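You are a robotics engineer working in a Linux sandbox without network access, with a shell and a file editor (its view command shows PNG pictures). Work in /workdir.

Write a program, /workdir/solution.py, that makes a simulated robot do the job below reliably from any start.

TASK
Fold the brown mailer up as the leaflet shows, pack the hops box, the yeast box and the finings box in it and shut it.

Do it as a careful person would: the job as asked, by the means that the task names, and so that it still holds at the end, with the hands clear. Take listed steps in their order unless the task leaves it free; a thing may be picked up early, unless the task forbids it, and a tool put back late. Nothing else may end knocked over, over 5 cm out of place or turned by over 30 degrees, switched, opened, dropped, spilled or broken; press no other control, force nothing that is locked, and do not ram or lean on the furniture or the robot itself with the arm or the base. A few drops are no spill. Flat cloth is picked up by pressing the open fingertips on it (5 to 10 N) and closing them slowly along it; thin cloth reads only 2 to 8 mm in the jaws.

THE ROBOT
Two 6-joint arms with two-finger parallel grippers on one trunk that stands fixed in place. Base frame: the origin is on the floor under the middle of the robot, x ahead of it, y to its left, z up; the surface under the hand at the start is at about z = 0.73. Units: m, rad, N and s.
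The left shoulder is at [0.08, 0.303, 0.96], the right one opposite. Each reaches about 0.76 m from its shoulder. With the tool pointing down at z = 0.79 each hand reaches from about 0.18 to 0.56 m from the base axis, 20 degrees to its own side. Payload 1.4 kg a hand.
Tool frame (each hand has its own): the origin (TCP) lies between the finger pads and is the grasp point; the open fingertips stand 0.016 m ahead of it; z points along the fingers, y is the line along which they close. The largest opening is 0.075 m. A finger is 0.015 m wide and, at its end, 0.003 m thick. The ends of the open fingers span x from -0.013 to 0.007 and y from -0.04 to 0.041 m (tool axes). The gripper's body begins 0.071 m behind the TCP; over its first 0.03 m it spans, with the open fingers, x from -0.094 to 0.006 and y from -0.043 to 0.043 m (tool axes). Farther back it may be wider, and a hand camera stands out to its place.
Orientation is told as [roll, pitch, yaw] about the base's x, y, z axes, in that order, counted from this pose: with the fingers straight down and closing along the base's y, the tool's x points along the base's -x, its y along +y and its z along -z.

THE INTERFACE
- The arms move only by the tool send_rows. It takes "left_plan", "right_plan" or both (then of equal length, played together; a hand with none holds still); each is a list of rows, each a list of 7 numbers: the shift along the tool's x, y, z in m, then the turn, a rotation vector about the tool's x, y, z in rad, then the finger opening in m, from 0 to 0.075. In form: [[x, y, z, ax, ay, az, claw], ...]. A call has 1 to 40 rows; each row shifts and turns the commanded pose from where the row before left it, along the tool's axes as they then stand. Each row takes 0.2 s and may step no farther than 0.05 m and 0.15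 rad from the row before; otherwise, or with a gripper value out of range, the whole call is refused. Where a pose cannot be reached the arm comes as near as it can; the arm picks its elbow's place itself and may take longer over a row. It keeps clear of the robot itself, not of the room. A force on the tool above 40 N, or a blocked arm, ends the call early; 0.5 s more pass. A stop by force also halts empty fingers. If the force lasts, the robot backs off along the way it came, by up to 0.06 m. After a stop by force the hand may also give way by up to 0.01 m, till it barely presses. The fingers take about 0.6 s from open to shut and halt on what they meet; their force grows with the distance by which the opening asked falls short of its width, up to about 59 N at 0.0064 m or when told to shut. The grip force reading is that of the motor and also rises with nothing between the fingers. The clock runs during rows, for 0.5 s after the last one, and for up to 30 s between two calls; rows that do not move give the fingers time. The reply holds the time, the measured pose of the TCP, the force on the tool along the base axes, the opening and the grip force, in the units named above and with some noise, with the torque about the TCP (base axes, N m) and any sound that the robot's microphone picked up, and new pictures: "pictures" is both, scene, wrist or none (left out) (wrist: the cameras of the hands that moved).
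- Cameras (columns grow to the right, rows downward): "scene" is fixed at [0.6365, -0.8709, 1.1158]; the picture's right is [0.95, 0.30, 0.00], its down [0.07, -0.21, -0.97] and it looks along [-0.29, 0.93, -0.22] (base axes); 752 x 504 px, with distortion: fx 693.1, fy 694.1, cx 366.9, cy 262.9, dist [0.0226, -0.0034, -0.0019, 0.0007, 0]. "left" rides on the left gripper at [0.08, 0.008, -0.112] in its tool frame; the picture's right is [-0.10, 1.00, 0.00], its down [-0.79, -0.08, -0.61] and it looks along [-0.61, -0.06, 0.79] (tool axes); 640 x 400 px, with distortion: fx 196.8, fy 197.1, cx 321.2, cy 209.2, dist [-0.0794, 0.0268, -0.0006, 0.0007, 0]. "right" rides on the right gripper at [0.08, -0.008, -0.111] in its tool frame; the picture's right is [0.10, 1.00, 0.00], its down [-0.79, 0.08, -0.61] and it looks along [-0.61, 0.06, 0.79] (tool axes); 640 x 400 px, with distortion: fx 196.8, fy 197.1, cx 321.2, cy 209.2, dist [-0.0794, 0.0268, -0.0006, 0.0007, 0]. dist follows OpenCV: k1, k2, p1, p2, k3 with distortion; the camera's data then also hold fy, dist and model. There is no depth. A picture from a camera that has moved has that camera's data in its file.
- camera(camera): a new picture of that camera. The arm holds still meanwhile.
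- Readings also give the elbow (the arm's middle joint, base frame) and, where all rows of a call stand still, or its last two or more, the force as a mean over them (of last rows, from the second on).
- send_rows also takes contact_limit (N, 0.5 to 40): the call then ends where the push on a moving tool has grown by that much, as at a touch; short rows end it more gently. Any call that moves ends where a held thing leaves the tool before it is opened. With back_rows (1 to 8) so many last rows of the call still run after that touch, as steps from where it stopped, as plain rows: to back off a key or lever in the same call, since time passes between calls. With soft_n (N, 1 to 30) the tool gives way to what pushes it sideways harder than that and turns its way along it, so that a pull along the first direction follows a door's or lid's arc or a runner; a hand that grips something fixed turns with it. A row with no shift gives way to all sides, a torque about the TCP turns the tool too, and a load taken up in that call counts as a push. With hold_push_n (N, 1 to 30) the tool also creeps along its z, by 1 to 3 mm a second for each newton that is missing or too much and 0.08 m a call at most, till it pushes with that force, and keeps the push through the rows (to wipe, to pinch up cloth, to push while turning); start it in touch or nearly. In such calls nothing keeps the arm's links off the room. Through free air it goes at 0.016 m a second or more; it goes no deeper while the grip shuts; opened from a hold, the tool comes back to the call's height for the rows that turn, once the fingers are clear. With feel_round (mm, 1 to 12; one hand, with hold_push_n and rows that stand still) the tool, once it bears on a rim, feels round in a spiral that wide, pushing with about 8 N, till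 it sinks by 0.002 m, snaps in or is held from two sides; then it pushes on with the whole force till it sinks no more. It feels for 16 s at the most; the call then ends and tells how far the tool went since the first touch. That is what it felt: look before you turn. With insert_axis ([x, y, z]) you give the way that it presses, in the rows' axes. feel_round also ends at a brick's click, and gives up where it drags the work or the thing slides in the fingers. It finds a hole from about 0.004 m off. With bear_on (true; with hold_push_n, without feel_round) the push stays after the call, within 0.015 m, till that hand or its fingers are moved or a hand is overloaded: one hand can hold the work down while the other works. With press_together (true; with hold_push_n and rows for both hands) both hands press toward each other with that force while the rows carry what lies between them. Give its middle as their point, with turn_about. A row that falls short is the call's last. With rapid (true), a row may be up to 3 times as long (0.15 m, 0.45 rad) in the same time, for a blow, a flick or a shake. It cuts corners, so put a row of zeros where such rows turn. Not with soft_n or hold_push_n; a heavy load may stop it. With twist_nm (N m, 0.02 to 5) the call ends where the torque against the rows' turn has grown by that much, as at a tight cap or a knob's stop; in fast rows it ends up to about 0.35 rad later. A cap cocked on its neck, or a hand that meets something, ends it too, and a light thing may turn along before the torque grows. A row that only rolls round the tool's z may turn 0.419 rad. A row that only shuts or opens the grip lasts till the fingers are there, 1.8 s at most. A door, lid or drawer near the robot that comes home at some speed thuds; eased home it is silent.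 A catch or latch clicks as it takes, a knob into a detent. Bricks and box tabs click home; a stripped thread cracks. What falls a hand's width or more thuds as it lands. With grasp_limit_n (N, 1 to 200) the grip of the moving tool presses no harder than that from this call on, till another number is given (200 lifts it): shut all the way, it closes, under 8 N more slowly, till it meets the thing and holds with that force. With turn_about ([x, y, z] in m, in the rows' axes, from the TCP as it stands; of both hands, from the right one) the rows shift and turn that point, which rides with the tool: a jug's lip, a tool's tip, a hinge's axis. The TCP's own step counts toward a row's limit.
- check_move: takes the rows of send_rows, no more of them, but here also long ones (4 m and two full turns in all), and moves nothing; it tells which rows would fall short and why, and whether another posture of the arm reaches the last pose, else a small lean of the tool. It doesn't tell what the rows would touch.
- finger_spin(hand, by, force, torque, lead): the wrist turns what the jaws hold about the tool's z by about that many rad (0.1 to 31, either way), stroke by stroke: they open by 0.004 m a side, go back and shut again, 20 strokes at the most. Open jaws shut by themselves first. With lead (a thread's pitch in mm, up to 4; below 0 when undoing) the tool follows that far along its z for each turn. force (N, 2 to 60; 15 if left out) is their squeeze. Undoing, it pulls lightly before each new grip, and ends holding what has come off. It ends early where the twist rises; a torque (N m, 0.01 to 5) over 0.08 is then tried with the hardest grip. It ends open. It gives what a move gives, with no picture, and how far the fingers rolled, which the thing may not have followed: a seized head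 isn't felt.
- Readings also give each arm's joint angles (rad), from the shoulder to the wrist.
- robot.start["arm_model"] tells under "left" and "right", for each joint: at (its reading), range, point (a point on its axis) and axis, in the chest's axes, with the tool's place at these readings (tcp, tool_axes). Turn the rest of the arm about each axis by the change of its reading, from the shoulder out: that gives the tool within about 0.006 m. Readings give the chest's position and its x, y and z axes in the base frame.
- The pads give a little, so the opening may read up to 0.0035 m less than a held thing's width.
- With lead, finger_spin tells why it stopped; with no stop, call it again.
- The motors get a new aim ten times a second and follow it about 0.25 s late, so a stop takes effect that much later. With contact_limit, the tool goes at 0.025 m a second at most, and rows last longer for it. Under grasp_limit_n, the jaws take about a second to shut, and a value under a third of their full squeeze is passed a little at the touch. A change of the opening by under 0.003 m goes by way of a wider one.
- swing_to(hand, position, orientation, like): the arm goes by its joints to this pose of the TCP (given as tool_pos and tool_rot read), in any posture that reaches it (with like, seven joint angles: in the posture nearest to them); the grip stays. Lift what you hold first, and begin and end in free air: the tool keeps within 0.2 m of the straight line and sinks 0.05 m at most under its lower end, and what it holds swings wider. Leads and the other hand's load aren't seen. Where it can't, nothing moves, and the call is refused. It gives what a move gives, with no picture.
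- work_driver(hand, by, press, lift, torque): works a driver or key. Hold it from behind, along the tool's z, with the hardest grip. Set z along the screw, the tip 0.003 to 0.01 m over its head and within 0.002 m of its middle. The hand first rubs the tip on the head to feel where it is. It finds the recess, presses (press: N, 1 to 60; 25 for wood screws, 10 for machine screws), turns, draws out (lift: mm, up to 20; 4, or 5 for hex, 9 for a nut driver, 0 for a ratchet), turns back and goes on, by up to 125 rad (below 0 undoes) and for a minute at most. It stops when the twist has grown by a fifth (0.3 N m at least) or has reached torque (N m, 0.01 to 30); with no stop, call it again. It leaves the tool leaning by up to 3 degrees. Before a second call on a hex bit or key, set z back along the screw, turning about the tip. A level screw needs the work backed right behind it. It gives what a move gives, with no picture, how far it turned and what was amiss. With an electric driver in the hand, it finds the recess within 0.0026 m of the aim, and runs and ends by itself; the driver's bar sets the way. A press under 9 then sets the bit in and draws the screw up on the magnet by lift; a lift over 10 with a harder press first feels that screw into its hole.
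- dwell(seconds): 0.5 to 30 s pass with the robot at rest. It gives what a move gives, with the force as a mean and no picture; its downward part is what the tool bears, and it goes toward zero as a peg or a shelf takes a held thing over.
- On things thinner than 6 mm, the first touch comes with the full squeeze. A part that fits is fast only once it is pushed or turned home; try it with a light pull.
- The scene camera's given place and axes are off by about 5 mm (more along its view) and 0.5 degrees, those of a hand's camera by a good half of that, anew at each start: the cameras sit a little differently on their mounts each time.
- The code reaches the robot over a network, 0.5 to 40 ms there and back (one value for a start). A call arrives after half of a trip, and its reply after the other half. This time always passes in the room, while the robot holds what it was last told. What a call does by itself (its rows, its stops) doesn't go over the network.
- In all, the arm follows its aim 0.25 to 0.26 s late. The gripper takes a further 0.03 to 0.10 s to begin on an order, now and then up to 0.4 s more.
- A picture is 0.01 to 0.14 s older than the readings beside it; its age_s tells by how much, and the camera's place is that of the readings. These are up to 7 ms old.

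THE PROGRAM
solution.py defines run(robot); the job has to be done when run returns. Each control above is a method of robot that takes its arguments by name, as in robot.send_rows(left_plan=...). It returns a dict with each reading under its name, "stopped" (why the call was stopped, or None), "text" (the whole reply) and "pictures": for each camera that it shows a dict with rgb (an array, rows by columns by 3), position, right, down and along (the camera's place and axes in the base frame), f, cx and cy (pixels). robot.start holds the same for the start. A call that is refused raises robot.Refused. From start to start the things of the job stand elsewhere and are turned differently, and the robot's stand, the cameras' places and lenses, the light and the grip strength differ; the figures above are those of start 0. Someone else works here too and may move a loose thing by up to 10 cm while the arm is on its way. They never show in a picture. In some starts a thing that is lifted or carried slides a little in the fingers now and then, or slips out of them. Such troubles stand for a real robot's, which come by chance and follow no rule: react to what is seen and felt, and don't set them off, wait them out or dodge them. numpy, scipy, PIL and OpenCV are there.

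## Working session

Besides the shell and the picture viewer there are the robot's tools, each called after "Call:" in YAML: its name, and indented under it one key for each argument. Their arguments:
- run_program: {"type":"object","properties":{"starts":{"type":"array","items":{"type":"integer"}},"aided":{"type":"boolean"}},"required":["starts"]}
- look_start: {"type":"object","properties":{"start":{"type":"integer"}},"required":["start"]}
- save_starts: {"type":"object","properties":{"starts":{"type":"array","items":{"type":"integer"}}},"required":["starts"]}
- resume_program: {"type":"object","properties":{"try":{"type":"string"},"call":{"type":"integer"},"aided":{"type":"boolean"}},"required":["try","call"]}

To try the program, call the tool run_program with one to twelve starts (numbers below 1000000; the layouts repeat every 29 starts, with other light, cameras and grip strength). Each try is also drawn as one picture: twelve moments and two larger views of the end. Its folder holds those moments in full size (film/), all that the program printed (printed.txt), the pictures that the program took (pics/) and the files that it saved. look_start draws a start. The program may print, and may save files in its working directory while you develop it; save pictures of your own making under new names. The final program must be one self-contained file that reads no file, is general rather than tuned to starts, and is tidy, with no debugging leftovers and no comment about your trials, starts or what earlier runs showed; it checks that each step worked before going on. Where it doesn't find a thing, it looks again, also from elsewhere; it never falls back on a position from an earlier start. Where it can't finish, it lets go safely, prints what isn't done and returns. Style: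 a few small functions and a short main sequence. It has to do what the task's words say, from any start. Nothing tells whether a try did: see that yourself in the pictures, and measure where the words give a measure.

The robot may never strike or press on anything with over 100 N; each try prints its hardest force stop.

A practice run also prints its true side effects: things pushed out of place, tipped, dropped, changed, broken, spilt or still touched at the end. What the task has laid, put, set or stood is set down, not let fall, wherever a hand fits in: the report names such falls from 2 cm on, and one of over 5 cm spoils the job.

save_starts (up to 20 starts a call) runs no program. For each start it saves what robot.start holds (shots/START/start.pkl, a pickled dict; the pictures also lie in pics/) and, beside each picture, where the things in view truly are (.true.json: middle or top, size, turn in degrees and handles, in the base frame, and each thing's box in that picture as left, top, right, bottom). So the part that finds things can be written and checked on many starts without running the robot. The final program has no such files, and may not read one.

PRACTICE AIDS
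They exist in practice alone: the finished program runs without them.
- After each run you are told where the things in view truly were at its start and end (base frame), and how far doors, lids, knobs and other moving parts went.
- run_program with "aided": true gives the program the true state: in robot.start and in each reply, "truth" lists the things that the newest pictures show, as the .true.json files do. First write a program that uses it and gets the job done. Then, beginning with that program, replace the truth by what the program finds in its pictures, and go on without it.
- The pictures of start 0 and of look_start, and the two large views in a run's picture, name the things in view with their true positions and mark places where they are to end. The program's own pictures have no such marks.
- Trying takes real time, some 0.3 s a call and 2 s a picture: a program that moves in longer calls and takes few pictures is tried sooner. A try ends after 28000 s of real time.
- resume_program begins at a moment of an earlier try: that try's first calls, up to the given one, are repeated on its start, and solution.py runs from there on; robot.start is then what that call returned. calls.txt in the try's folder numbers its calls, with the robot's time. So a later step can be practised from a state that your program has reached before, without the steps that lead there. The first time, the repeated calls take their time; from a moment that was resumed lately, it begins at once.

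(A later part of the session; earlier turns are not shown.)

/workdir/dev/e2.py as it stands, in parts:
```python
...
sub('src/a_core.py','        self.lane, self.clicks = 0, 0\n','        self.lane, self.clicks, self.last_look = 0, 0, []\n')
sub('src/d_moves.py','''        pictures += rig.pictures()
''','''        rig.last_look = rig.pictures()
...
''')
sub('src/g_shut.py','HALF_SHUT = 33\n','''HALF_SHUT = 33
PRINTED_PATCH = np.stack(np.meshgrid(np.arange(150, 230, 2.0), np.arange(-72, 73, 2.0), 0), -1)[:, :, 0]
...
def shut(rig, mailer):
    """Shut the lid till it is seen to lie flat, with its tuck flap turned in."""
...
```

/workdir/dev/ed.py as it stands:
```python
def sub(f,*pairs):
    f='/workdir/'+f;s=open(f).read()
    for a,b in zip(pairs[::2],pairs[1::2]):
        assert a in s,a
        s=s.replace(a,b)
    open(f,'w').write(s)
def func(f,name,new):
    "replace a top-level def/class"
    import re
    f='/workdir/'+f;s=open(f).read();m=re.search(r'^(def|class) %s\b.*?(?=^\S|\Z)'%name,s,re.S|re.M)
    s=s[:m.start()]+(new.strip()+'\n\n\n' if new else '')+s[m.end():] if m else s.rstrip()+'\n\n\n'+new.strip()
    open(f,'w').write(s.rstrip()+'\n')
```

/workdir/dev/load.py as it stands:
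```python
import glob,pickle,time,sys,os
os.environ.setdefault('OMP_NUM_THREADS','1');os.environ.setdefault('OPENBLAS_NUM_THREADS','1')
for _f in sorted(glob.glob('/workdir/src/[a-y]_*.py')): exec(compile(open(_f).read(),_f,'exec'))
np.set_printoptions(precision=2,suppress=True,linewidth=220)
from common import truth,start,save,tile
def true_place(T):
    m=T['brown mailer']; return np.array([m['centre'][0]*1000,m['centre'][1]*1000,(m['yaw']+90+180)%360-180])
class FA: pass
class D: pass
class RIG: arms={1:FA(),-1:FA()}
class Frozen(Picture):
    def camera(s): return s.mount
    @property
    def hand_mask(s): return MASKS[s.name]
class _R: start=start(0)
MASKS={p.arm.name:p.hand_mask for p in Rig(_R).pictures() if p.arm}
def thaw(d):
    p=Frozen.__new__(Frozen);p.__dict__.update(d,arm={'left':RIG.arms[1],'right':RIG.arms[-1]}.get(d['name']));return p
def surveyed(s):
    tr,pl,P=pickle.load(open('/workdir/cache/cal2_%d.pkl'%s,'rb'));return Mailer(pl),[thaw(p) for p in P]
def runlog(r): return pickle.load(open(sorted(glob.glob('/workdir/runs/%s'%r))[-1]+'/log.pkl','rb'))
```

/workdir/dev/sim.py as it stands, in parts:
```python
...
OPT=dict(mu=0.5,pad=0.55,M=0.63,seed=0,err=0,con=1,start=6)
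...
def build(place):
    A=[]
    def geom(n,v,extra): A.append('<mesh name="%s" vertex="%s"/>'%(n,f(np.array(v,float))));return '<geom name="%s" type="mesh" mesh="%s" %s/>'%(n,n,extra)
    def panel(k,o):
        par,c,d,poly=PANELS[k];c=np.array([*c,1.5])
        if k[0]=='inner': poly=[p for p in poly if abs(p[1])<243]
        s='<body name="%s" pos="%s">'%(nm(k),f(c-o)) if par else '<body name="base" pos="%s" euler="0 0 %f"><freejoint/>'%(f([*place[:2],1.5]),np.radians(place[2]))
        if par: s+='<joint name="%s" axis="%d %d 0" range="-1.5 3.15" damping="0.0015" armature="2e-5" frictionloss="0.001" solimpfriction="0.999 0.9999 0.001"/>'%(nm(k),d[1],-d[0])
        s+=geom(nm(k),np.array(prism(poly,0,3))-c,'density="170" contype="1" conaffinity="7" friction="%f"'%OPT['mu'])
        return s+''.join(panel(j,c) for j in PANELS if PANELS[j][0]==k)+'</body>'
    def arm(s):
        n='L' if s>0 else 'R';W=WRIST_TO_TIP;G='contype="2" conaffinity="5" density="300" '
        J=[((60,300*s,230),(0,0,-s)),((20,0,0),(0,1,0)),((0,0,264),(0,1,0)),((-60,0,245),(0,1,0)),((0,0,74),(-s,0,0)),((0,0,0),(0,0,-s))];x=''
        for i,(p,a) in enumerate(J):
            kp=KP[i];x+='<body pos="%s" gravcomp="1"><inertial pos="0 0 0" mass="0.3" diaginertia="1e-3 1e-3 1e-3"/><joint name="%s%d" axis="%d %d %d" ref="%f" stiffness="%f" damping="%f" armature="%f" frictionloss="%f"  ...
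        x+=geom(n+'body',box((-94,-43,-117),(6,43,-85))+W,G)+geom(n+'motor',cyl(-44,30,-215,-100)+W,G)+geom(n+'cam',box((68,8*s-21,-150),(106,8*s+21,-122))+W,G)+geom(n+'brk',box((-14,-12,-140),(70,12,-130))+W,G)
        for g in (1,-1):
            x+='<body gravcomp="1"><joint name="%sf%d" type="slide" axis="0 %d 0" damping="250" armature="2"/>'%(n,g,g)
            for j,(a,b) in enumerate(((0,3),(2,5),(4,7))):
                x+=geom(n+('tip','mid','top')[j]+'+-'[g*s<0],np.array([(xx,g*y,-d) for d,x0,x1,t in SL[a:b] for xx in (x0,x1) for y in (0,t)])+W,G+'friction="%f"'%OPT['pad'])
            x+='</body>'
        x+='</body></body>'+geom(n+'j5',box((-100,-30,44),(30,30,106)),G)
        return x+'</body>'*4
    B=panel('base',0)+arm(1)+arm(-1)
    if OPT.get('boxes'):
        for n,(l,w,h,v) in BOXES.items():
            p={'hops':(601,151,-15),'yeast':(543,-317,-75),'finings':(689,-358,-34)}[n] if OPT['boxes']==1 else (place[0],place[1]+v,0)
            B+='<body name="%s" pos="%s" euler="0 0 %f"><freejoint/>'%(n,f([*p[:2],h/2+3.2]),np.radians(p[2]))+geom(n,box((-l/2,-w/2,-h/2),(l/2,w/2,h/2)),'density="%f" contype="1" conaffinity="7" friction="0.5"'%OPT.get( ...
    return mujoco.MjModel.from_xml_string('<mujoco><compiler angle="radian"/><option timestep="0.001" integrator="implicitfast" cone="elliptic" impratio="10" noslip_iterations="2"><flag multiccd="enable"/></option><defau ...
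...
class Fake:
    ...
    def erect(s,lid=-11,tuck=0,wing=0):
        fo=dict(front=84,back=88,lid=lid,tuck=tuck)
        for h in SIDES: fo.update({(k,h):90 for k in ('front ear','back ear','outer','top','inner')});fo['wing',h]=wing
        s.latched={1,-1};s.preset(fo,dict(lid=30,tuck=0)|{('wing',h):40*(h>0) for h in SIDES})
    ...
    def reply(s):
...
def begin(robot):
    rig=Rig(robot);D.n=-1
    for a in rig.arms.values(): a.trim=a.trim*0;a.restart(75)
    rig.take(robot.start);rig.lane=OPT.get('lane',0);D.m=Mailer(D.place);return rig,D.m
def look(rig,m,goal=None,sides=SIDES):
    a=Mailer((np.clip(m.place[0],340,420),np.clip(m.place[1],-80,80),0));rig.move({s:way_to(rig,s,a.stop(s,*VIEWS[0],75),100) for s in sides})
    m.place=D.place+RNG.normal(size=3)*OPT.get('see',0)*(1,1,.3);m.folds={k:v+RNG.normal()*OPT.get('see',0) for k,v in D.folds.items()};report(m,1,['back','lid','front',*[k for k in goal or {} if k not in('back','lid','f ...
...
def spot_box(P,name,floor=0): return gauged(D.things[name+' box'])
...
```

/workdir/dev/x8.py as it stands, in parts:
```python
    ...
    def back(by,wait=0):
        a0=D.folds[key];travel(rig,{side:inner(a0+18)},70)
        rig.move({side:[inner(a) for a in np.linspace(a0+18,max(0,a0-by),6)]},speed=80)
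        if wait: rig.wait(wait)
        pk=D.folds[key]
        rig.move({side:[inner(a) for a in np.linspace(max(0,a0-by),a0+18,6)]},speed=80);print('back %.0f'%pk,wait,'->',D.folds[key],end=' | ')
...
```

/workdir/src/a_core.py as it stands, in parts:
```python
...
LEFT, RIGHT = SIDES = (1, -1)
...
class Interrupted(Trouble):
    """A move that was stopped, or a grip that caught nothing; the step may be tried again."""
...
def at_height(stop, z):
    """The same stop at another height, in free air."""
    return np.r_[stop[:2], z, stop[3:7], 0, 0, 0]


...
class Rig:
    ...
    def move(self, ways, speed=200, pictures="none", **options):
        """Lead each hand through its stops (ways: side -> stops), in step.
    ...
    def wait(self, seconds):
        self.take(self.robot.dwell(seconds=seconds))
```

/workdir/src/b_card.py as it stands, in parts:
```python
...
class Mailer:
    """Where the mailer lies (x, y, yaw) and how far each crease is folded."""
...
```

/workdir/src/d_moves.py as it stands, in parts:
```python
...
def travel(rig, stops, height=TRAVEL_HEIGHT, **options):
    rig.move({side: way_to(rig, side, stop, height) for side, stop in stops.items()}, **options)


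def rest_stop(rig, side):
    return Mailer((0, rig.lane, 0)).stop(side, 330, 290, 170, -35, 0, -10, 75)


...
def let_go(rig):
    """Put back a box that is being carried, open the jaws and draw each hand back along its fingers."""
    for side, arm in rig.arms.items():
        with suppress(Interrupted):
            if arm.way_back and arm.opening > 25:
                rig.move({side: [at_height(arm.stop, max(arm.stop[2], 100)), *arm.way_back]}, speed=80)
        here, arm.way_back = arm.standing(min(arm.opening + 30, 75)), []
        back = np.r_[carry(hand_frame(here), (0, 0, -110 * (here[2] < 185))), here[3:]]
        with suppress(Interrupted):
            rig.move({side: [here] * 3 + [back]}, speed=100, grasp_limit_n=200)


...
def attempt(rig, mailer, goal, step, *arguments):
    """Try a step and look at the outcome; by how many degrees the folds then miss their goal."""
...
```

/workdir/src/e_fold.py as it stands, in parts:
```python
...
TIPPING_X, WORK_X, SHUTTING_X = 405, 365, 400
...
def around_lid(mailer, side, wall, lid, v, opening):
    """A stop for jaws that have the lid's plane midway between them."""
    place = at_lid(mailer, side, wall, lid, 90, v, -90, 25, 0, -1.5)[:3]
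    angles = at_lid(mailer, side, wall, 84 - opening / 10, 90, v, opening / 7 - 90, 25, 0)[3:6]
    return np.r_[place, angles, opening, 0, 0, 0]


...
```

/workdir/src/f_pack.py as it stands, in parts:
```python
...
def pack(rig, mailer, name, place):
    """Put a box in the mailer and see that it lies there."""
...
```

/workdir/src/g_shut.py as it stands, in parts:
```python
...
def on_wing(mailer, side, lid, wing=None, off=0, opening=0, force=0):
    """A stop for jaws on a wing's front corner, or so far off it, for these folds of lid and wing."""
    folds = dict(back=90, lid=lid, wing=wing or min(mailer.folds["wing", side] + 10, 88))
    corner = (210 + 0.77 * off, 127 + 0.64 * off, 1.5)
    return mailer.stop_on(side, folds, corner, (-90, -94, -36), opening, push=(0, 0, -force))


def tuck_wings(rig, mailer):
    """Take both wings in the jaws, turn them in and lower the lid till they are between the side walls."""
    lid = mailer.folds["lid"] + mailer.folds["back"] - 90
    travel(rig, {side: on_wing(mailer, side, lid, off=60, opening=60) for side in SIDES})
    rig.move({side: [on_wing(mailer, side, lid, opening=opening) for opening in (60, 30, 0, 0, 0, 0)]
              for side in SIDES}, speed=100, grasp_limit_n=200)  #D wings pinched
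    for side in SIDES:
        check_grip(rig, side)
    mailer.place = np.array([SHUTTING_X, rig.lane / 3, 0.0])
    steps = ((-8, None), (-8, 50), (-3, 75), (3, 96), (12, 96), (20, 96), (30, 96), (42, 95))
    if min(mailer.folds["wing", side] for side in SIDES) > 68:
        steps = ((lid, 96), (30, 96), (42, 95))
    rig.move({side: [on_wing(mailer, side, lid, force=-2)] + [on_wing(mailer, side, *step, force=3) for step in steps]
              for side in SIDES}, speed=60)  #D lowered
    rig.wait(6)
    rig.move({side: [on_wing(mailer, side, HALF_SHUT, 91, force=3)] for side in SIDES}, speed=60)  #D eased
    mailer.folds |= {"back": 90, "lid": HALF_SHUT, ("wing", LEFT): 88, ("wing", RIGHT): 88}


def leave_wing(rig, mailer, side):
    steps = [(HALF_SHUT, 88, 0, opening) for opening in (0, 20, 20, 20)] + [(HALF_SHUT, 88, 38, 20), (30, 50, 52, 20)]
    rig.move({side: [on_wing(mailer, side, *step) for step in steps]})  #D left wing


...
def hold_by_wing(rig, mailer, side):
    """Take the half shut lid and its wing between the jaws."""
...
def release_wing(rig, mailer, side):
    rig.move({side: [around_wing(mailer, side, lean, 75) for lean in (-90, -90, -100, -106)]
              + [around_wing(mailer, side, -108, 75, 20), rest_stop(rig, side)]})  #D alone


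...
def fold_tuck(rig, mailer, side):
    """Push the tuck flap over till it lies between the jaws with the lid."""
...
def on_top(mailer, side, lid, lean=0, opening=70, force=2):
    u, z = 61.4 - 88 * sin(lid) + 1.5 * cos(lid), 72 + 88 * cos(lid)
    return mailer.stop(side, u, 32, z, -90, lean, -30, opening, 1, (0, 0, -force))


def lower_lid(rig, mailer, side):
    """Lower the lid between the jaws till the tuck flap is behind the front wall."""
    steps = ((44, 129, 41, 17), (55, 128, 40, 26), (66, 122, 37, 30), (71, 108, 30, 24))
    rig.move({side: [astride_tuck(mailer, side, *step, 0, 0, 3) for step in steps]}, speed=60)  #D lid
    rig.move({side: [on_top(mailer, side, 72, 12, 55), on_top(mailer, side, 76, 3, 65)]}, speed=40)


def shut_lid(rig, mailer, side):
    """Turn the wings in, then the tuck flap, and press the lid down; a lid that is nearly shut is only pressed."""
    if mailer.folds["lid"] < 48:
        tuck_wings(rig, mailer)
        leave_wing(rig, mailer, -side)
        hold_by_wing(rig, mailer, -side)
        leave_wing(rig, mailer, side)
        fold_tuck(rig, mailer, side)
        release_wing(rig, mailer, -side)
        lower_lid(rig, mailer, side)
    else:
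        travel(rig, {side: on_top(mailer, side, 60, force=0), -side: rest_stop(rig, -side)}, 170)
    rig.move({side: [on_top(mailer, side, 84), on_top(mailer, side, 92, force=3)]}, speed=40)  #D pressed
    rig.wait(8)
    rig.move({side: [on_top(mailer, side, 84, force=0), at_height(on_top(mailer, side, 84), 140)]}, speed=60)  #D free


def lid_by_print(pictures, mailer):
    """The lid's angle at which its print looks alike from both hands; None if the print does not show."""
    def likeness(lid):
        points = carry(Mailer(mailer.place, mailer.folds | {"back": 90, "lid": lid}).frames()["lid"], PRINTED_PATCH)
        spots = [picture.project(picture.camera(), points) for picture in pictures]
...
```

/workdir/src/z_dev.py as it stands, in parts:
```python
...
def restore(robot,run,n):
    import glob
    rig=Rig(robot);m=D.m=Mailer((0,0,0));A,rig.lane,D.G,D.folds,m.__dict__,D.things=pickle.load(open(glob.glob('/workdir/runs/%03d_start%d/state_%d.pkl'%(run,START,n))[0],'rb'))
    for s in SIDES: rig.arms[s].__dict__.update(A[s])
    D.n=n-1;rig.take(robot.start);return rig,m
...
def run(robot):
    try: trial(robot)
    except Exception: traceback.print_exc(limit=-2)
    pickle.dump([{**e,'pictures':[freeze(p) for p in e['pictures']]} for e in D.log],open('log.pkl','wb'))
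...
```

```bash
cd /workdir/dev && python - <<'E'
from ed import *
sub('dev/sim.py',"p={'hops':(601,151,-15),","p={'hops':OPT.get('at',(601,151,-15)),")
E
cat > x32.py <<'E'
def trial(robot):
    robot.erect(lid=-11);robot.start=robot.reply();rig,m=begin(robot);look(rig,m)
    pack(rig,m,'hops',spot_box(0,'hops'))
    if OPT.get('more'): pack(rig,m,'yeast',spot_box(0,'yeast'))
E
python sim.py x32 365 80 0 lane=80 boxes=1 "at=(625,285,57)" | cut -c1-170;  python sim.py x32 365 0 0 boxes=1 "at=(600,110,10)" more=1 | cut -c1-170
```

```text
1 look t4 1.00 [365  80   0] err [0 0 0] BA 90 LI -12 FR 86
4   lid held r e[-2 -1  0] w3 F0 g0 m [-3 -1  0] FR=86 BA=90 LI=-10
6 look t19 1.00 [362 -31   0] err [0 0 0] BA 90 LI -12 FR 86
7 hops [623 289  55] err [0 0 0] [625 286   5  57   0 -40  72]
11 look t33 1.00 [362 -31   0] err [0 0 0] BA 90 LI -12 FR 86
12   above l e[0 0 0] w48 F0 g0 m [0 0 0] FR=86 BA=90 LI=-12
14   set l e[0 0 0] w48 F0 g0 m [0 0 0] FR=86 BA=90 LI=-12
17 look t46 1.00 [363 -31   0] err [0 0 0] BA 90 LI -13 FR 86
18 hops [366  21   1] err [0 0 0] [363 -31   0]
sim 52 s in 11 s
1 look t4 1.00 [365   0   0] err [0 0 0] BA 90 LI -12 FR 86
4   lid held l e[0 1 0] w3 F0 g0 m [0 1 0] FR=86 BA=90 LI=-10
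6 look t18 1.00 [ 365 -109    0] err [0 0 0] BA 90 LI -12 FR 86
7 hops [601 114   8] err [0 0 0] [600 111   5  10   0 -30  72]
11 look t30 1.00 [ 365 -109    0] err [0 0 0] BA 90 LI -12 FR 86
12   above l e[0 0 0] w48 F0 g0 m [0 0 0] FR=86 BA=90 LI=-12
14   set l e[0 0 0] w48 F0 g0 m [0 0 0] FR=86 BA=90 LI=-12
17 look t43 1.00 [ 365 -109    0] err [0 0 0] BA 90 LI -12 FR 86
18 hops [366 -57   0] err [0 0 0] [ 365 -109    0]
22   lid held l e[-1 -1  0] w3 F0 g0 m [-1 -1  0] FR=86 BA=90 LI=-9
24 look t65 1.00 [365   9   0] err [0 0 0] BA 90 LI -12 FR 86
25 yeast [ 556 -322  -80] err [0 0 0] [ 552 -320    5  -79    0  -25   68]
29   above r e[0 0 0] w45 F0 g0 m [0 0 0] FR=86 BA=90 LI=-12
31   set r e[3 1 2] w44 F0 g0 m [ 3  1 -1] FR=86 BA=90 LI=-13
34 look t91 1.00 [369  10  -1] err [0 0 0] BA 90 LI -12 FR 86
35 yeast [366   6   0] err [0 0 0] [369  10  -1]
sim 98 s in 32 s
```

```bash
cd /workdir/dev && python - <<'E'
from ed import *
func('src/e_fold.py','set_straight','''
def set_straight(rig, mailer, y):
    """Bring the open mailer to its place at this y, by a hand that reaches its lid and keeps near the lane."""
    def fitness(side):
        stops = [around_lid(at, side, 90, 82, v, 75) for at in (mailer, Mailer(place)) for v in (58, 170)]
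        return min(0.2, *map(rig.arms[side].room, stops)), side * (2 * rig.lane - mailer.place[1] - y)

    place = (WORK_X, y, 0)
    for _ in range(2):
        if (np.abs(mailer.place - place) > (35, 25, 10)).any():
            attempt(rig, mailer, {}, move_by_lid, max(SIDES, key=fitness), place)
''')
E
cat > sw.sh <<'E'
run(){ echo "== $*"; python sim.py x32 "$@" boxes=1 | grep -v "^1 look" | cut -c1-120 | sed 's/err \[0 0 0\]//; s/FR=8. BA=.*//; s/BA 9. LI.*//; s/ F0 g0//' | tr '\n' '|' | tr -s ' '; echo; }
( run 365 0 0 "at=(560,-120,30)"; run 365 0 0 "at=(640,60,-60)"; run 365 0 0 "at=(520,190,80)"; run 365 80 -37 lane=80 "at=(450,430,20)"; run 365 0 0 "at=(400,215,-70)" ) > /tmp/a.txt &
( run 365 80 0 lane=80 "at=(600,-70,-20)"; run 365 -60 0 lane=-60 "at=(560,100,45)"; run 365 0 0 "at=(330,-220,0)"; run 380 20 42 "at=(500,300,0)";  run 380 20 -60 "at=(500,300,0)" ) > /tmp/b.txt; wait; cat /tmp/a.txt /tmp/b.txt
E
bash sw.sh
```

```text
== 365 0 0 at=(560,-120,30)
4 lid held r e[ 0 -1 0] w3 m [ 0 -1 0] |6 look t17 1.00 [365 72 0] |7 hops [ 560 -116 28] [ 560 -119 5 30 0 -25 72]|11 look t29 1.00 [365 72 0] |12 above r e[ 0 -1 0] w48 m [0 0 0] |14 set r e[0 0 0] w48 m [0 0 0] |17 look t42 1.00 [365 72 0] |18 hops [363 123 0] [365 72 0]|sim 48 s in 11 s|
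== 365 0 0 at=(640,60,-60)
4 lid held l e[0 1 0] w3 m [0 1 0] |6 look t18 1.00 [ 365 -109 0] |7 hops [645 60 -62] [641 60 5 -60 0 -50 72]|11 look t33 1.00 [ 366 -109 0] |12 above l e[0 0 0] w48 m [0 0 0] |14 set l e[0 0 0] w48 m [0 0 0] |17 look t46 1.00 [ 366 -109 0] |18 hops [368 -58 3] [ 366 -109 0]|sim 52 s in 11 s|
== 365 0 0 at=(520,190,80)
2 hops [518 191 79] [ 519 190 5 -100 0 -25 72]|6 above l e[0 0 0] w48 m [0 0 0] |8 set l e[0 1 0] w48 m [0 0 0] |11 look t30 1.00 [365 0 0] |12 hops [ 362 52 -180] [365 0 0]|sim 37 s in 8 s|
== 365 80 -37 lane=80 at=(450,430,20)
4 lid held r e[-1 -1 0] w3 m [-2 -1 0] |6 look t17 1.00 [363 79 0] |7 hops [451 434 18] [450 431 5 20 0 -25 72]|11 above l e[0 0 0] w48 m [0 0 0] |13 set l e[0 0 0] w48 m [0 0 0] |16 look t40 1.00 [363 79 0] |17 hops [361 131 0] [363 79 0]|sim 46 s in 9 s|
== 365 0 0 at=(400,215,-70)
2 hops [402 215 -71] [401 215 5 -70 0 -25 72]|6 above l e[0 0 0] w49 m [0 0 0] |8 set l e[2 1 3] w48 m [1 0 0] |11 look t28 1.00 [366 0 0] |12 hops [364 53 0] [366 0 0]|sim 35 s in 8 s|
== 365 80 0 lane=80 at=(600,-70,-20)
4 lid held r e[ 0 -1 0] w3 m [ 0 -1 -1] |6 look t17 1.00 [365 109 0] |7 # Rcam:r_wing 2|7 hops [603 -67 -22] [601 -70 5 -20 0 -40 72]|11 look t30 1.00 [367 131 7] |12 above r e[0 0 0] w48 m [0 0 0] |14 set r e[0 0 0] w48 m [0 0 0] |17 look t42 1.00 [367 131 7] |18 hops [364 182 8] [367 131 7]|sim 48 s in 11 s|
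== 365 -60 0 lane=-60 at=(560,100,45)
4 lid held l e[0 1 0] w3 m [0 1 0] |6 look t17 1.00 [ 366 -109 0] |7 # Lcam:l_wing 1|7 hops [559 104 43] [560 101 5 45 0 -35 72]|11 look t30 1.00 [ 372 -135 -11] |12 above l e[0 0 0] w49 m [0 0 0] |14 set l e[0 0 0] w49 m [0 0 0] |17 look t42 1.00 [ 372 -135 -11] |18 hops [385 -85 -11] [ 372 -135 -11]|sim 48 s in 11 s|
== 365 0 0 at=(330,-220,0)
2 hops [ 331 -219 -1] [ 330 -219 5 0 0 -10 72]|6 above r e[0 0 0] w48 m [0 0 0] |8 set r e[0 0 0] w48 m [0 0 0] |11 look t25 1.00 [365 0 0] |12 hops [360 51 -2] [365 0 0]|sim 32 s in 7 s|
== 380 20 42 at=(500,300,0)
4 lid held l e[-1 0 0] w3 m [-1 1 0] |6 look t18 1.00 [365 0 0] |7 hops [502 304 -2] [500 301 5 0 0 -25 72]|11 above l e[0 0 0] w48 m [0 0 0] |13 set l e[0 1 0] w48 m [0 0 0] |16 look t39 1.00 [365 0 0] |17 hops [362 53 0] [365 0 0]|sim 46 s in 10 s|
== 380 20 -60 at=(500,300,0)
2 # !beamR -15, !RJ3 3|3 # !beamR -9, !RJ3 7|4 lid held r e[-3 0 0] w3 m [-4 0 0] |6 look t20 1.00 [361 0 0] |7 hops [502 304 -2] [500 301 5 0 0 -25 72]|11 above l e[0 0 0] w48 m [0 0 0] |13 set l e[0 1 0] w48 m [0 0 0] |16 look t41 1.00 [361 0 0] |17 hops [360 52 0] [361 0 0]|sim 48 s in 10 s|
```

```bash
cd /workdir && cat > dev/x33.py <<'E'
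def trial(robot):
    global lid_overlap, hold_by_wing, release_wing
    rig,m=restore(robot,100,182)
    for s in SIDES: m.folds|=dict.fromkeys([(k,s) for k in ('outer','top','inner','back ear','front ear')],90)
    pack(rig,m,'hops',np.array([335,500,36.]))
    real=lid_overlap;lid_overlap=lambda *a:90
    pack(rig,m,'yeast',np.array([420,450,23.]));lid_overlap=real
    pack(rig,m,'finings',np.array([613,261,142.]))
    attempt(rig,m,{},move_by_lid,RIGHT,(368,73,-35))
    def once(name):
        f=globals()[name]
        def g(*a): globals()[name]=f;raise Interrupted('test')
        globals()[name]=g
    once('hold_by_wing');once('release_wing')
    shut(rig,m);print('shut')
E
./mk x33
```

```text
(no output)
```

Call:
resume_program:
  try: "100_start58000"
  call: 182
  aided: true

```text
start 58000: the program ran to its end; ended at 878 s after 115 calls; force stops 0; side effects: none; picture: runs/101_start58000/film.png
truly, at the start (base frame, m): brown mailer middle [0.25, 0.151, 0.731], turned -47.0 degrees; hops box middle [0.127, 0.484, 0.738], turned -101.0 degrees; brown mailer inside top [0.253, 0.154, 0.733], turned -47.0 degrees; yeast box middle [0.581, 0.18, 0.738], turned -151.0 degrees; finings box middle [0.608, 0.26, 0.738], turned 143.0 degrees; brown mailer right front ear middle [0.265, -0.003, 0.731], turned to -0.0 degrees (shut 90.0, open 0.0); brown mailer left lid wing middle [0.312, 0.364, 0.731], turned to 0.0 degrees (shut 90.0, open 0.0); brown mailer left back ear middle [0.235, 0.305, 0.731], turned to 0.0 degrees (shut 90.0, open 0.0); brown mailer right outer wall middle [0.341, 0.054, 0.731], turned to 0.0 degrees (shut 90.0, open 0.0); brown mailer right wall top middle [0.367, 0.027, 0.731], turned to 0.0 degrees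 (shut 90.0, open 0.0); brown mailer front wall middle [0.181, 0.085, 0.731], turned to 0.0 degrees (shut 90.0, open 0.0); brown mailer lid middle [0.389, 0.281, 0.731], turned to -0.0 degrees (shut 90.0, open 0.0); brown mailer right inner wall middle [0.393, -0.001, 0.731], turned to 0.0 degrees (shut 90.0, open 0.0); brown mailer back wall middle [0.32, 0.217, 0.731], turned to -0.0 degrees (shut 90.0, open 0.0); brown mailer left outer wall middle [0.159, 0.248, 0.731], turned to 0.0 degrees (shut 90.0, open 0.0); brown mailer left wall top middle [0.133, 0.276, 0.731], turned to 0.0 degrees (shut 90.0, open 0.0)
truly, at the end (base frame, m): brown mailer middle [0.388, 0.023, 0.731], turned -94.0 degrees; hops box middle [0.376, 0.076, 0.741], turned 175.0 degrees; brown mailer inside top [0.392, 0.023, 0.733], turned -94.0 degrees; yeast box middle [0.38, 0.025, 0.741], turned 172.0 degrees; finings box middle [0.376, -0.034, 0.741], turned 176.0 degrees; brown mailer right lid wing middle [0.392, -0.066, 0.837], turned to 86.8 degrees (shut 90.0, open 0.0); brown mailer left lid wing middle [0.403, 0.111, 0.837], turned to 86.8 degrees (shut 90.0, open 0.0); brown mailer right wall top middle [0.382, -0.072, 0.801], turned to 79.7 degrees (shut 90.0, open 0.0); brown mailer left wall top middle [0.394, 0.118, 0.801], turned to 80.0 degrees (shut 90.0, open 0.0); brown mailer right outer wall middle [0.382, -0.075, 0.766], turned to 89.6 degrees (shut 90.0, open 0.0); brown mailer right inner wall middle [0.382, -0.068, 0.768], turned to 99.6 degrees (shut 90.0, open 0.0); brown mailer left outer wall middle [0.394, 0.121, 0.766], turned to 89.6 degrees (shut 90.0, open 0.0); brown mailer tuck flap middle [0.37, 0.024, 0.927], turned to 1.0 degrees (shut 90.0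, open 0.0); brown mailer left inner wall middle [0.394, 0.114, 0.768], turned to 99.3 degrees (shut 90.0, open 0.0); brown mailer right back ear middle [0.417, -0.074, 0.766], turned to 89.5 degrees (shut 90.0, open 0.0); brown mailer lid middle [0.42, 0.021, 0.851], turned to 34.8 degrees (shut 90.0, open 0.0)
truly, parts that move: brown mailer right front ear turns from 90 (shut) to 0 (open) degrees: -0 at the start, -28 to 161.7 on the way, 89.5 at the end; brown mailer left lid wing turns from 90 (shut) to 0 (open) degrees: 0 at the start, -15.1 to 93.4 on the way, 86.8 at the end; brown mailer left back ear turns from 90 (shut) to 0 (open) degrees: 0 at the start, -10 to 162.6 on the way, 89.5 at the end; brown mailer right outer wall turns from 90 (shut) to 0 (open) degrees: 0 at the start, -1.1 to 90.3 on the way, 89.6 at the end; brown mailer right wall top turns from 90 (shut) to 0 (open) degrees: 0 at the start, -0.8 to 98.6 on the way, 79.7 at the end; brown mailer front wall turns from 90 (shut) to 0 (open) degrees: 0 at the start, 0 to 148.4 on the way, 87.8 at the end; brown mailer lid turns from 90 (shut) to 0 (open) degrees: -0 at the start, -35.7 to 49.1 on the way, 34.8 at the end; brown mailer right inner wall turns from 90 (shut) to 0 (open) degrees: 0 at the start, -0.6 to 110.1 on the way, 99.6 at the end
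Traceback (most recent call last):
  File "solution.py", line 1767, in trial
    shut(rig,m);print('shut')
    ~~~~^^^^^^^
  File "solution.py", line 1634, in shut
    raise Trouble("the lid does not stay shut")
<run_path>.Trouble: the lid does not stay shut
```

```bash
cd /workdir && cut -c1-185 runs/101_start58000/notes.txt | grep -v "above\|  set"
```

```text
183 hops [339 503  36] err [-2  1 -1] [335 500   5  36   0 -25  72]
192 look t630 0.70 [360  78   1] err [ 2 -1  0] BA 84 LI -7(+4) FR 85(-3)
193 hops [358 127   0] err [1 0 0] [360  78   1]
197   lid held l e[-3  0 -3] w2 F14 g59 m [-5  3  0] BA=88 LI=-8 lt=80 li=99 rt=80 ri=100
199 look t653 0.69 [360 -29   0] err [ 0 -1  0] BA 85 LI -7(+5) FR 89
200 yeast [415 450  26] err [-3  0  4] [420 450   5  23   0 -25  68]
204 look t667 0.82 [361 -27   1] err [1 0 0] BA 85(-3) LI -8(+4) FR 88
210 look t681 0.72 [361 -28   1] err [ 0 -1  0] BA 84 LI -7(+5) FR 89
211 yeast [363 -32  -1] err [3 2 0] [361 -28   1]
215   lid held l e[ 0  0 -3] w2 F10 g59 m [-2  4  0] FR=88 BA=88 LI=-6 lt=80 li=99 rt=80
217 look t705 0.69 [362  82   1] err [-1 -2  0] BA 84 LI -6(+6) FR 85(-3)
218 finings [622 266 140] err [0 1 0] [613 261   5 -38   0 -25  62]
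227 look t732 0.70 [362  78   2] err [ 1 -1  0] BA 84 LI -7(+6) FR 88
228 finings [362  21   1] err [ 1 -1 -1] [362  78   2]
232   lid held r e[-5 -2 -5] w2 F11 g59 m [-7 -3  0] FR=88 BA=88 LI=-7 lt=80 rt=80 ri=100
234 look t754 0.67 [361  75 -35] err [0 0 0] BA 88 LI -11 FR 87
237   lid held r e[ 2  0 -4] w2 F9 g59 m [ 3  1 -1] FR=88 BA=88 LI=-6 lt=80 rt=80 ri=100
239 look t769 0.69 [369  79  -1] err [ 1 -1  0] BA 84 LI -6(+5) FR 88
241   wings pinched l e[ 0  2 -1] w2 F2 g59 r e[ 2  0 -1] w2 F5 g59 m [-6  1  0] LI=-14 lt=80 li=99 lw=10 rt=80 ri=100 rw=10
242   lowered l e[-1  3 -4] w2 F9 g59 r e[-1 -5 -2] w2 F7 g59 m [-10  -1  -1] tilt 4 FR=88 LI=49 lt=80 li=99 lw=93 rt=80 ri=100 rw=92
244   eased l e[-1  3 -1] w2 F7 g59 r e[ 0 -4 -1] w2 F2 g59 m [-3 -1  0] LI=36 lt=80 li=99 lw=89 rt=80 ri=100 rw=89
245   left wing l e[-1  2 -1] w2 F3 g59 r e[2 0 3] w20 F3 g0 m [-8  1 -4] FR=88 LI=36 lt=80 li=99 lw=93 rt=80 ri=100 rw=87
245 interrupted shut_lid
246   # left hand out of reach, row 6 (row 6: the arm would meet the robot's body; short by 0.008 m and 0.0 rad)
247   # left hand out of reach, row 1 (row 1: the arm would meet the robot's body; short by 0.025 m and 0.017 rad)
248   # left hand out of reach, row 1 (row 1: the arm would meet the robot's body; short by 0.023 m and 0.017 rad)
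250   # left hand out of reach, row 2 (row 2: the arm would meet the robot's body; short by 0.01 m and 0.087 rad)
251   # left hand out of reach, row 1 (row 1: the arm would meet the robot's body; short by 0.009 m and 0.105 rad)
252   # left hand out of reach, row 1 (row 1: the arm would meet the robot's body; short by 0.01 m and 0.122 rad)
253   # left hand out of reach, row 1 (row 1: the arm would meet the robot's body; short by 0.01 m and 0.105 rad)
256 look t810 0.74 [392  26  -3] BA 87 LI 36 FR 87 TU 1 lw 88 rw 87
256 print 76 0.2
257 look t816 0.76 [393  27  -3] err [0 0 1] BA 87 LI 36 FR 86 TU 2 lw 88 rw 88
258   # left hand out of reach, row 11 (row 11: the arm would meet the robot's body; short by 0.005 m and 0.035 rad) / right hand out of reach, row 11 (row 11: the arm would meet the ro
259   # left hand out of reach, row 1 (row 1: the arm would meet the robot's body; short by 0.011 m and 0.105 rad) / right hand out of reach, row 1 (row 1: the arm would meet the robot'
260   # left hand out of reach, row 1 (row 1: the arm would meet the robot's body; short by 0.011 m and 0.105 rad) / right hand out of reach, row 1 (row 1: the arm would meet the robot'
261   # left hand out of reach, row 1 (row 1: the arm would meet the robot's body; short by 0.014 m and 0.105 rad) / right hand out of reach, row 1 (row 1: the arm would meet the robot'
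261 interrupted shut_lid
262   # left hand out of reach, row 9 (row 9: the arm would meet the robot's body; short by 0.008 m and 0.0 rad)
264   # left hand out of reach, row 2 (row 2: the arm would meet the robot's body; short by 0.007 m and 0.07 rad)
265   # left hand out of reach, row 1 (row 1: the arm would meet the robot's body; short by 0.007 m and 0.07 rad)
266   # left hand out of reach, row 1 (row 1: the arm would meet the robot's body; short by 0.006 m and 0.07 rad)
267   # left hand out of reach, row 1 (row 1: the arm would meet the robot's body; short by 0.006 m and 0.087 rad)
268   # left hand out of reach, row 1 (row 1: the arm would meet the robot's body; short by 0.008 m and 0.105 rad)
269   # left hand out of reach, row 1 (row 1: the arm would meet the robot's body; short by 0.007 m and 0.105 rad)
270   # left hand out of reach, row 1 (row 1: the arm would meet the robot's body; short by 0.009 m and 0.14 rad)
271   # left hand out of reach, row 1 (row 1: the arm would meet the robot's body; short by 0.008 m and 0.14 rad)
272   # left hand out of reach, row 1 (row 1: the arm would meet the robot's body; short by 0.009 m and 0.14 rad)
273   # left hand out of reach, row 1 (row 1: the arm would meet the robot's body; short by 0.008 m and 0.14 rad)
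274   # left hand out of reach, row 1 (row 1: the arm would meet the robot's body; short by 0.008 m and 0.14 rad)
276 look t841 0.75 [391  27  -3] BA 85 LI 39 FR 90 TU -1 lw 85 rw 90
276 print 58 0.1
277 look t847 0.74 [392  26  -3] err [0 0 1] BA 86 LI 37 FR 87 TU 1 lw 86 rw 88
278   # left hand out of reach, row 11 (row 11: the arm would meet the robot's body; short by 0.007 m and 0.052 rad) / right hand out of reach, row 11 (row 11: the arm would meet the ro
279   # left hand out of reach, row 1 (row 1: the arm would meet the robot's body; short by 0.011 m and 0.105 rad) / right hand out of reach, row 1 (row 1: the arm would meet the robot'
280   # left hand out of reach, row 1 (row 1: the arm would meet the robot's body; short by 0.013 m and 0.105 rad) / right hand out of reach, row 1 (row 1: the arm would meet the robot'
281   # left hand out of reach, row 1 (row 1: the arm would meet the robot's body; short by 0.014 m and 0.105 rad) / right hand out of reach, row 1 (row 1: the arm would meet the robot'
281 interrupted shut_lid
282   # left hand out of reach, row 9 (row 9: the arm would meet the robot's body; short by 0.014 m and 0.0 rad)
284   # left hand out of reach, row 2 (row 2: the arm would meet the robot's body; short by 0.006 m and 0.07 rad)
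285   # left hand out of reach, row 1 (row 1: the arm would meet the robot's body; short by 0.008 m and 0.07 rad)
286   # left hand out of reach, row 1 (row 1: the arm would meet the robot's body; short by 0.006 m and 0.07 rad)
287   # left hand out of reach, row 1 (row 1: the arm would meet the robot's body; short by 0.008 m and 0.087 rad)
288   # left hand out of reach, row 1 (row 1: the arm would meet the robot's body; short by 0.007 m and 0.105 rad)
289   # left hand out of reach, row 1 (row 1: the arm would meet the robot's body; short by 0.008 m and 0.122 rad)
290   # left hand out of reach, row 1 (row 1: the arm would meet the robot's body; short by 0.008 m and 0.14 rad)
291   # left hand out of reach, row 1 (row 1: the arm would meet the robot's body; short by 0.009 m and 0.14 rad)
292   # left hand out of reach, row 1 (row 1: the arm would meet the robot's body; short by 0.007 m and 0.14 rad)
293   # left hand out of reach, row 1 (row 1: the arm would meet the robot's body; short by 0.007 m and 0.14 rad)
294   # left hand out of reach, row 1 (row 1: the arm would meet the robot's body; short by 0.008 m and 0.14 rad)
296 look t871 0.73 [392  29  -3] BA 86 LI 39 FR 89 TU -1 lw 84 rw 90
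296 print 61 0.15
297 look t878 0.75 [392  26  -3] err [0 0 1] BA 87 LI 37 FR 88 TU 1 lw 86 rw 86
```

```bash
cd /workdir/dev && python - <<'E'
from ed import *
func('src/g_shut.py','shut_lid','''
def shut_lid(rig, mailer, side):
    """Turn the wings in, then the tuck flap, and press the lid down, beginning where the lid has got to."""
    lid = mailer.folds["lid"] + mailer.folds["back"] - 90
    if lid < 25:
        tuck_wings(rig, mailer, lid)
        leave_wing(rig, mailer, -side)
        hold_by_wing(rig, mailer, -side)
        leave_wing(rig, mailer, side)
    elif lid < 48:
        hold_by_wing(rig, mailer, -side)
    if lid < 48:
        fold_tuck(rig, mailer, side)
        release_wing(rig, mailer, -side)
        lower_lid(rig, mailer, side)
    else:
        travel(rig, {side: on_top(mailer, side, 60, force=0), -side: rest_stop(rig, -side)}, 170)
    rig.move({side: [on_top(mailer, side, 84), on_top(mailer, side, 92, force=3)]}, speed=40)  #D pressed
    rig.wait(8)
    rig.move({side: [on_top(mailer, side, 84, force=0), at_height(on_top(mailer, side, 84), 140)]}, speed=60)  #D free
''')
sub('src/g_shut.py','def tuck_wings(rig, mailer):','def tuck_wings(rig, mailer, lid):',
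'''    lid = mailer.folds["lid"] + mailer.folds["back"] - 90
    travel(rig, {side: on_wing(mailer, side, lid, off=60, opening=60) for side in SIDES})
''','''    travel(rig, {side: on_wing(mailer, side, lid, off=60 - max(lid, 0), opening=60) for side in SIDES})
''')
sub('src/d_moves.py','''        with suppress(Interrupted):
            rig.move({side: [here] * 3 + [back]}''','''        back[0] = max(back[0], min(here[0], 300))
        with suppress(Interrupted):
            rig.move({side: [here] * 3 + [back]}''')
E
cat > x34.py <<'E'
def trial(robot):
    rig,m=restore(robot,101,239)
    def once(name):
        f=globals()[name]
        def g(*a): globals()[name]=f;raise Interrupted('test')
        globals()[name]=g
    once('hold_by_wing');once('release_wing')
    shut(rig,m);print('shut')
E
cd ..; ./mk x34; head -3 runs/101_start58000/calls.txt; tail -1 runs/101_start58000/calls.txt
```

```text
1 0.9 s swing_to
2 2.1 s swing_to
3 4.1 s send_rows
297 878.2 s send_rows
```

Call:
resume_program:
  try: "101_start58000"
  call: 239
  aided: true

```text
start 58000: the program ran to its end; ended at 909 s after 41 calls; force stops 0; side effects: none; picture: runs/102_start58000/film.png
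truly, at the start (base frame, m): brown mailer middle [0.25, 0.151, 0.731], turned -47.0 degrees; hops box middle [0.127, 0.484, 0.738], turned -101.0 degrees; brown mailer inside top [0.253, 0.154, 0.733], turned -47.0 degrees; yeast box middle [0.581, 0.18, 0.738], turned -151.0 degrees; finings box middle [0.608, 0.26, 0.738], turned 143.0 degrees; brown mailer right front ear middle [0.265, -0.003, 0.731], turned to -0.0 degrees (shut 90.0, open 0.0); brown mailer left lid wing middle [0.312, 0.364, 0.731], turned to 0.0 degrees (shut 90.0, open 0.0); brown mailer left back ear middle [0.235, 0.305, 0.731], turned to 0.0 degrees (shut 90.0, open 0.0); brown mailer right outer wall middle [0.341, 0.054, 0.731], turned to 0.0 degrees (shut 90.0, open 0.0); brown mailer right wall top middle [0.367, 0.027, 0.731], turned to 0.0 degrees (shut 90.0, open 0.0); brown mailer front wall middle [0.181, 0.085, 0.731], turned to 0.0 degrees (shut 90.0, open 0.0); brown mailer lid middle [0.389, 0.281, 0.731], turned to -0.0 degrees (shut 90.0, open 0.0); brown mailer right inner wall middle [0.393, -0.001, 0.731], turned to 0.0 degrees (shut 90.0, open 0.0); brown mailer back wall middle [0.32, 0.217, 0.731], turned to -0.0 degrees (shut 90.0, open 0.0); brown mailer left outer wall middle [0.159, 0.248, 0.731], turned to 0.0 degrees (shut 90.0, open 0.0); brown mailer left wall top middle [0.133, 0.276, 0.731], turned to 0.0 degrees (shut 90.0, open 0.0)
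truly, at the end (base frame, m): brown mailer middle [0.372, 0.021, 0.731], turned -87.0 degrees; brown mailer left wall top middle [0.367, 0.116, 0.801], turned to 80.1 degrees (shut 90.0, open 0.0); brown mailer right wall top middle [0.376, -0.074, 0.801], turned to 79.9 degrees (shut 90.0, open 0.0); brown mailer left outer wall middle [0.367, 0.119, 0.766], turned to 89.7 degrees (shut 90.0, open 0.0); brown mailer right outer wall middle [0.376, -0.078, 0.766], turned to 89.7 degrees (shut 90.0, open 0.0); brown mailer left inner wall middle [0.367, 0.112, 0.768], turned to 99.2 degrees (shut 90.0, open 0.0); brown mailer right inner wall middle [0.376, -0.071, 0.768], turned to 99.5 degrees (shut 90.0, open 0.0); brown mailer lid middle [0.372, 0.021, 0.798], turned to 91.1 degrees (shut 90.0, open 0.0); brown mailer front wall middle [0.309, 0.018, 0.766], turned to 87.8 degrees (shut 90.0, open 0.0); brown mailer back wall middle [0.432, 0.024, 0.766], turned to 91.1 degrees (shut 90.0, open 0.0); leaflet middle [0.552, 0.532, 0.863], turned -47.0 degrees; folded green t-shirt middle [0.687, -0.099, 0.759], turned -45.0 degrees; folded green t-shirt middle [0.681, -0.102, 0.739], turned -48.0 degrees
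truly, parts that move: brown mailer right front ear turns from 90 (shut) to 0 (open) degrees: -0 at the start, -0 to 89.5 on the way, 89.5 at the end; brown mailer left lid wing turns from 90 (shut) to 0 (open) degrees: 0 at the start, -1.2 to 93.1 on the way, 89.1 at the end; brown mailer left back ear turns from 90 (shut) to 0 (open) degrees: 0 at the start, 0 to 0 on the way, 0 at the end; brown mailer right outer wall turns from 90 (shut) to 0 (open) degrees: 0 at the start, 0 to 89.7 on the way, 89.7 at the end; brown mailer right wall top turns from 90 (shut) to 0 (open) degrees: 0 at the start, 0 to 79.9 on the way, 79.9 at the end; brown mailer front wall turns from 90 (shut) to 0 (open) degrees: 0 at the start, 0 to 87.9 on the way, 87.8 at the end; brown mailer lid turns from 90 (shut) to 0 (open) degrees: -0 at the start, -14.5 to 91.1 on the way, 91.1 at the end; brown mailer right inner wall turns from 90 (shut) to 0 (open) degrees: 0 at the start, 0 to 99.6 on the way, 99.5 at the end
shut
```

```bash
cd /workdir; cut -c1-150 runs/102_start58000/notes.txt | sed 's/l[ti]=[0-9]* //g; s/r[ti]=[0-9]* *//g'
```

```text
241   wings pinched l e[ 0  3 -1] w2 F6 g59 r e[3 2 0] w2 F7 g59 m [-5  2  0] tilt 1 LI=-14 lw=10 rw=10
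242   lowered l e[-1  4 -4] w2 F5 g59 r e[-1 -4 -2] w2 F9 g59 m [-11   0   0] tilt 5 FR=88 LI=49 lw=93 rw=92
244   eased l e[-1  3 -1] w2 F8 g59 r e[-1 -4 -1] w2 F3 g59 m [-4  0  0] LI=36 lw=89 rw=89
245   left wing l e[-1  2 -2] w2 F2 g59 r e[2 0 2] w20 F4 g0 m [-9  1 -3] FR=88 LI=36 lw=93 rw=87
245 interrupted shut_lid
246   # left hand out of reach, row 6 (row 6: the arm would meet the robot's body; short by 0.007 m and 0.0 rad)
247   # left hand out of reach, row 1 (row 1: the arm would meet the robot's body; short by 0.023 m and 0.017 rad)
248   # left hand out of reach, row 1 (row 1: the arm would meet the robot's body; short by 0.021 m and 0.017 rad)
250   # left hand out of reach, row 2 (row 2: the arm would meet the robot's body; short by 0.01 m and 0.105 rad)
251   # left hand out of reach, row 1 (row 1: the arm would meet the robot's body; short by 0.01 m and 0.105 rad)
252   # left hand out of reach, row 1 (row 1: the arm would meet the robot's body; short by 0.011 m and 0.105 rad)
253   # left hand out of reach, row 1 (row 1: the arm would meet the robot's body; short by 0.011 m and 0.122 rad)
256 look t809 0.72 [391  27  -3] BA 87 LI 37 FR 89 TU 1 lw 88 rw 87
256 print 75 0.27
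257 look t814 0.74 [391  27  -3] err [0 0 0] BA 87 LI 37 FR 86 TU 2 lw 86 rw 87
259   wing held r e[ 0 -1 -1] w62 F6 g18 m [-3  1 -1] FR=88 BA=88 LI=33 lw=86 rw=86
261   tuck l e[ 5 -1  2] w37 F10 g1 r e[ 0 -3 -6] w60 F5 g16 m [-5 -1  1] LI=36 TU=143 lw=87 rw=87
263 interrupted shut_lid
266 look t850 0.73 [387  25  -3] err [ 0 -2  0] BA 87 LI 36 FR 88 TU 85 lw 90(+3) rw 84(-3)
266 print 51 0.2
267 look t855 0.70 [387  25  -2] err [ 0 -1  0] BA 87 LI 36 FR 89 TU 84 lw 90(+3) rw 85
269   wing held r e[-1  1 -2] w63 F9 g16 m [-6  3 -2] FR=88 BA=88 LI=32 TU=85 lw=86 rw=86
271   tuck l e[6 2 0] w37 F4 g1 r e[-2  0 -4] w62 F5 g17 m [-6  1 -2] LI=33 TU=142 lw=86 rw=86
274   alone l e[ 3 -1 -1] w38 F6 g2 r e[ 1  3 -1] w74 F6 g0 m [-1 -1  4] FR=88 BA=88 LI=33 TU=138 lw=86 rw=86
275   lid l e[ 3 -3  2] w45 F5 g2 m [-5 -2  4] FR=88 BA=90 LI=69 TU=125 lw=89 rw=89
277   pressed l e[10 -2  2] w70 F9 g0 m [-11  -1   6] FR=88 BA=91 LI=91 TU=88 lw=89 rw=89
279   free l e[ 3  1 -2] w70 F3 g0 m [-11  -1   6] FR=88 BA=91 LI=91 TU=88 lw=89 rw=89
280 look t909 0.74 [375  23   3] err [-1 -2  0] BA 90 LI 88(-3) FR 99(+11) TU 85 lw 63 rw 68
280 print 92 0.96
```

```bash
cd /workdir/dev && python - <<'E'
from ed import *
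sub('src/d_moves.py','''        back[0] = max(back[0], min(here[0], 300))
''','')
E
cd .. && ./final && cp solution.py dev/final_v3.py && diff dev/final_v2.py dev/final_v3.py | grep -c '^[<>]'; awk 'length>120' solution.py; grep -n "#D\|note(\|report" solution.py; python -m pyflakes solution.py 2>/dev/null
```

```text
1669 lines; long: 0
98
```

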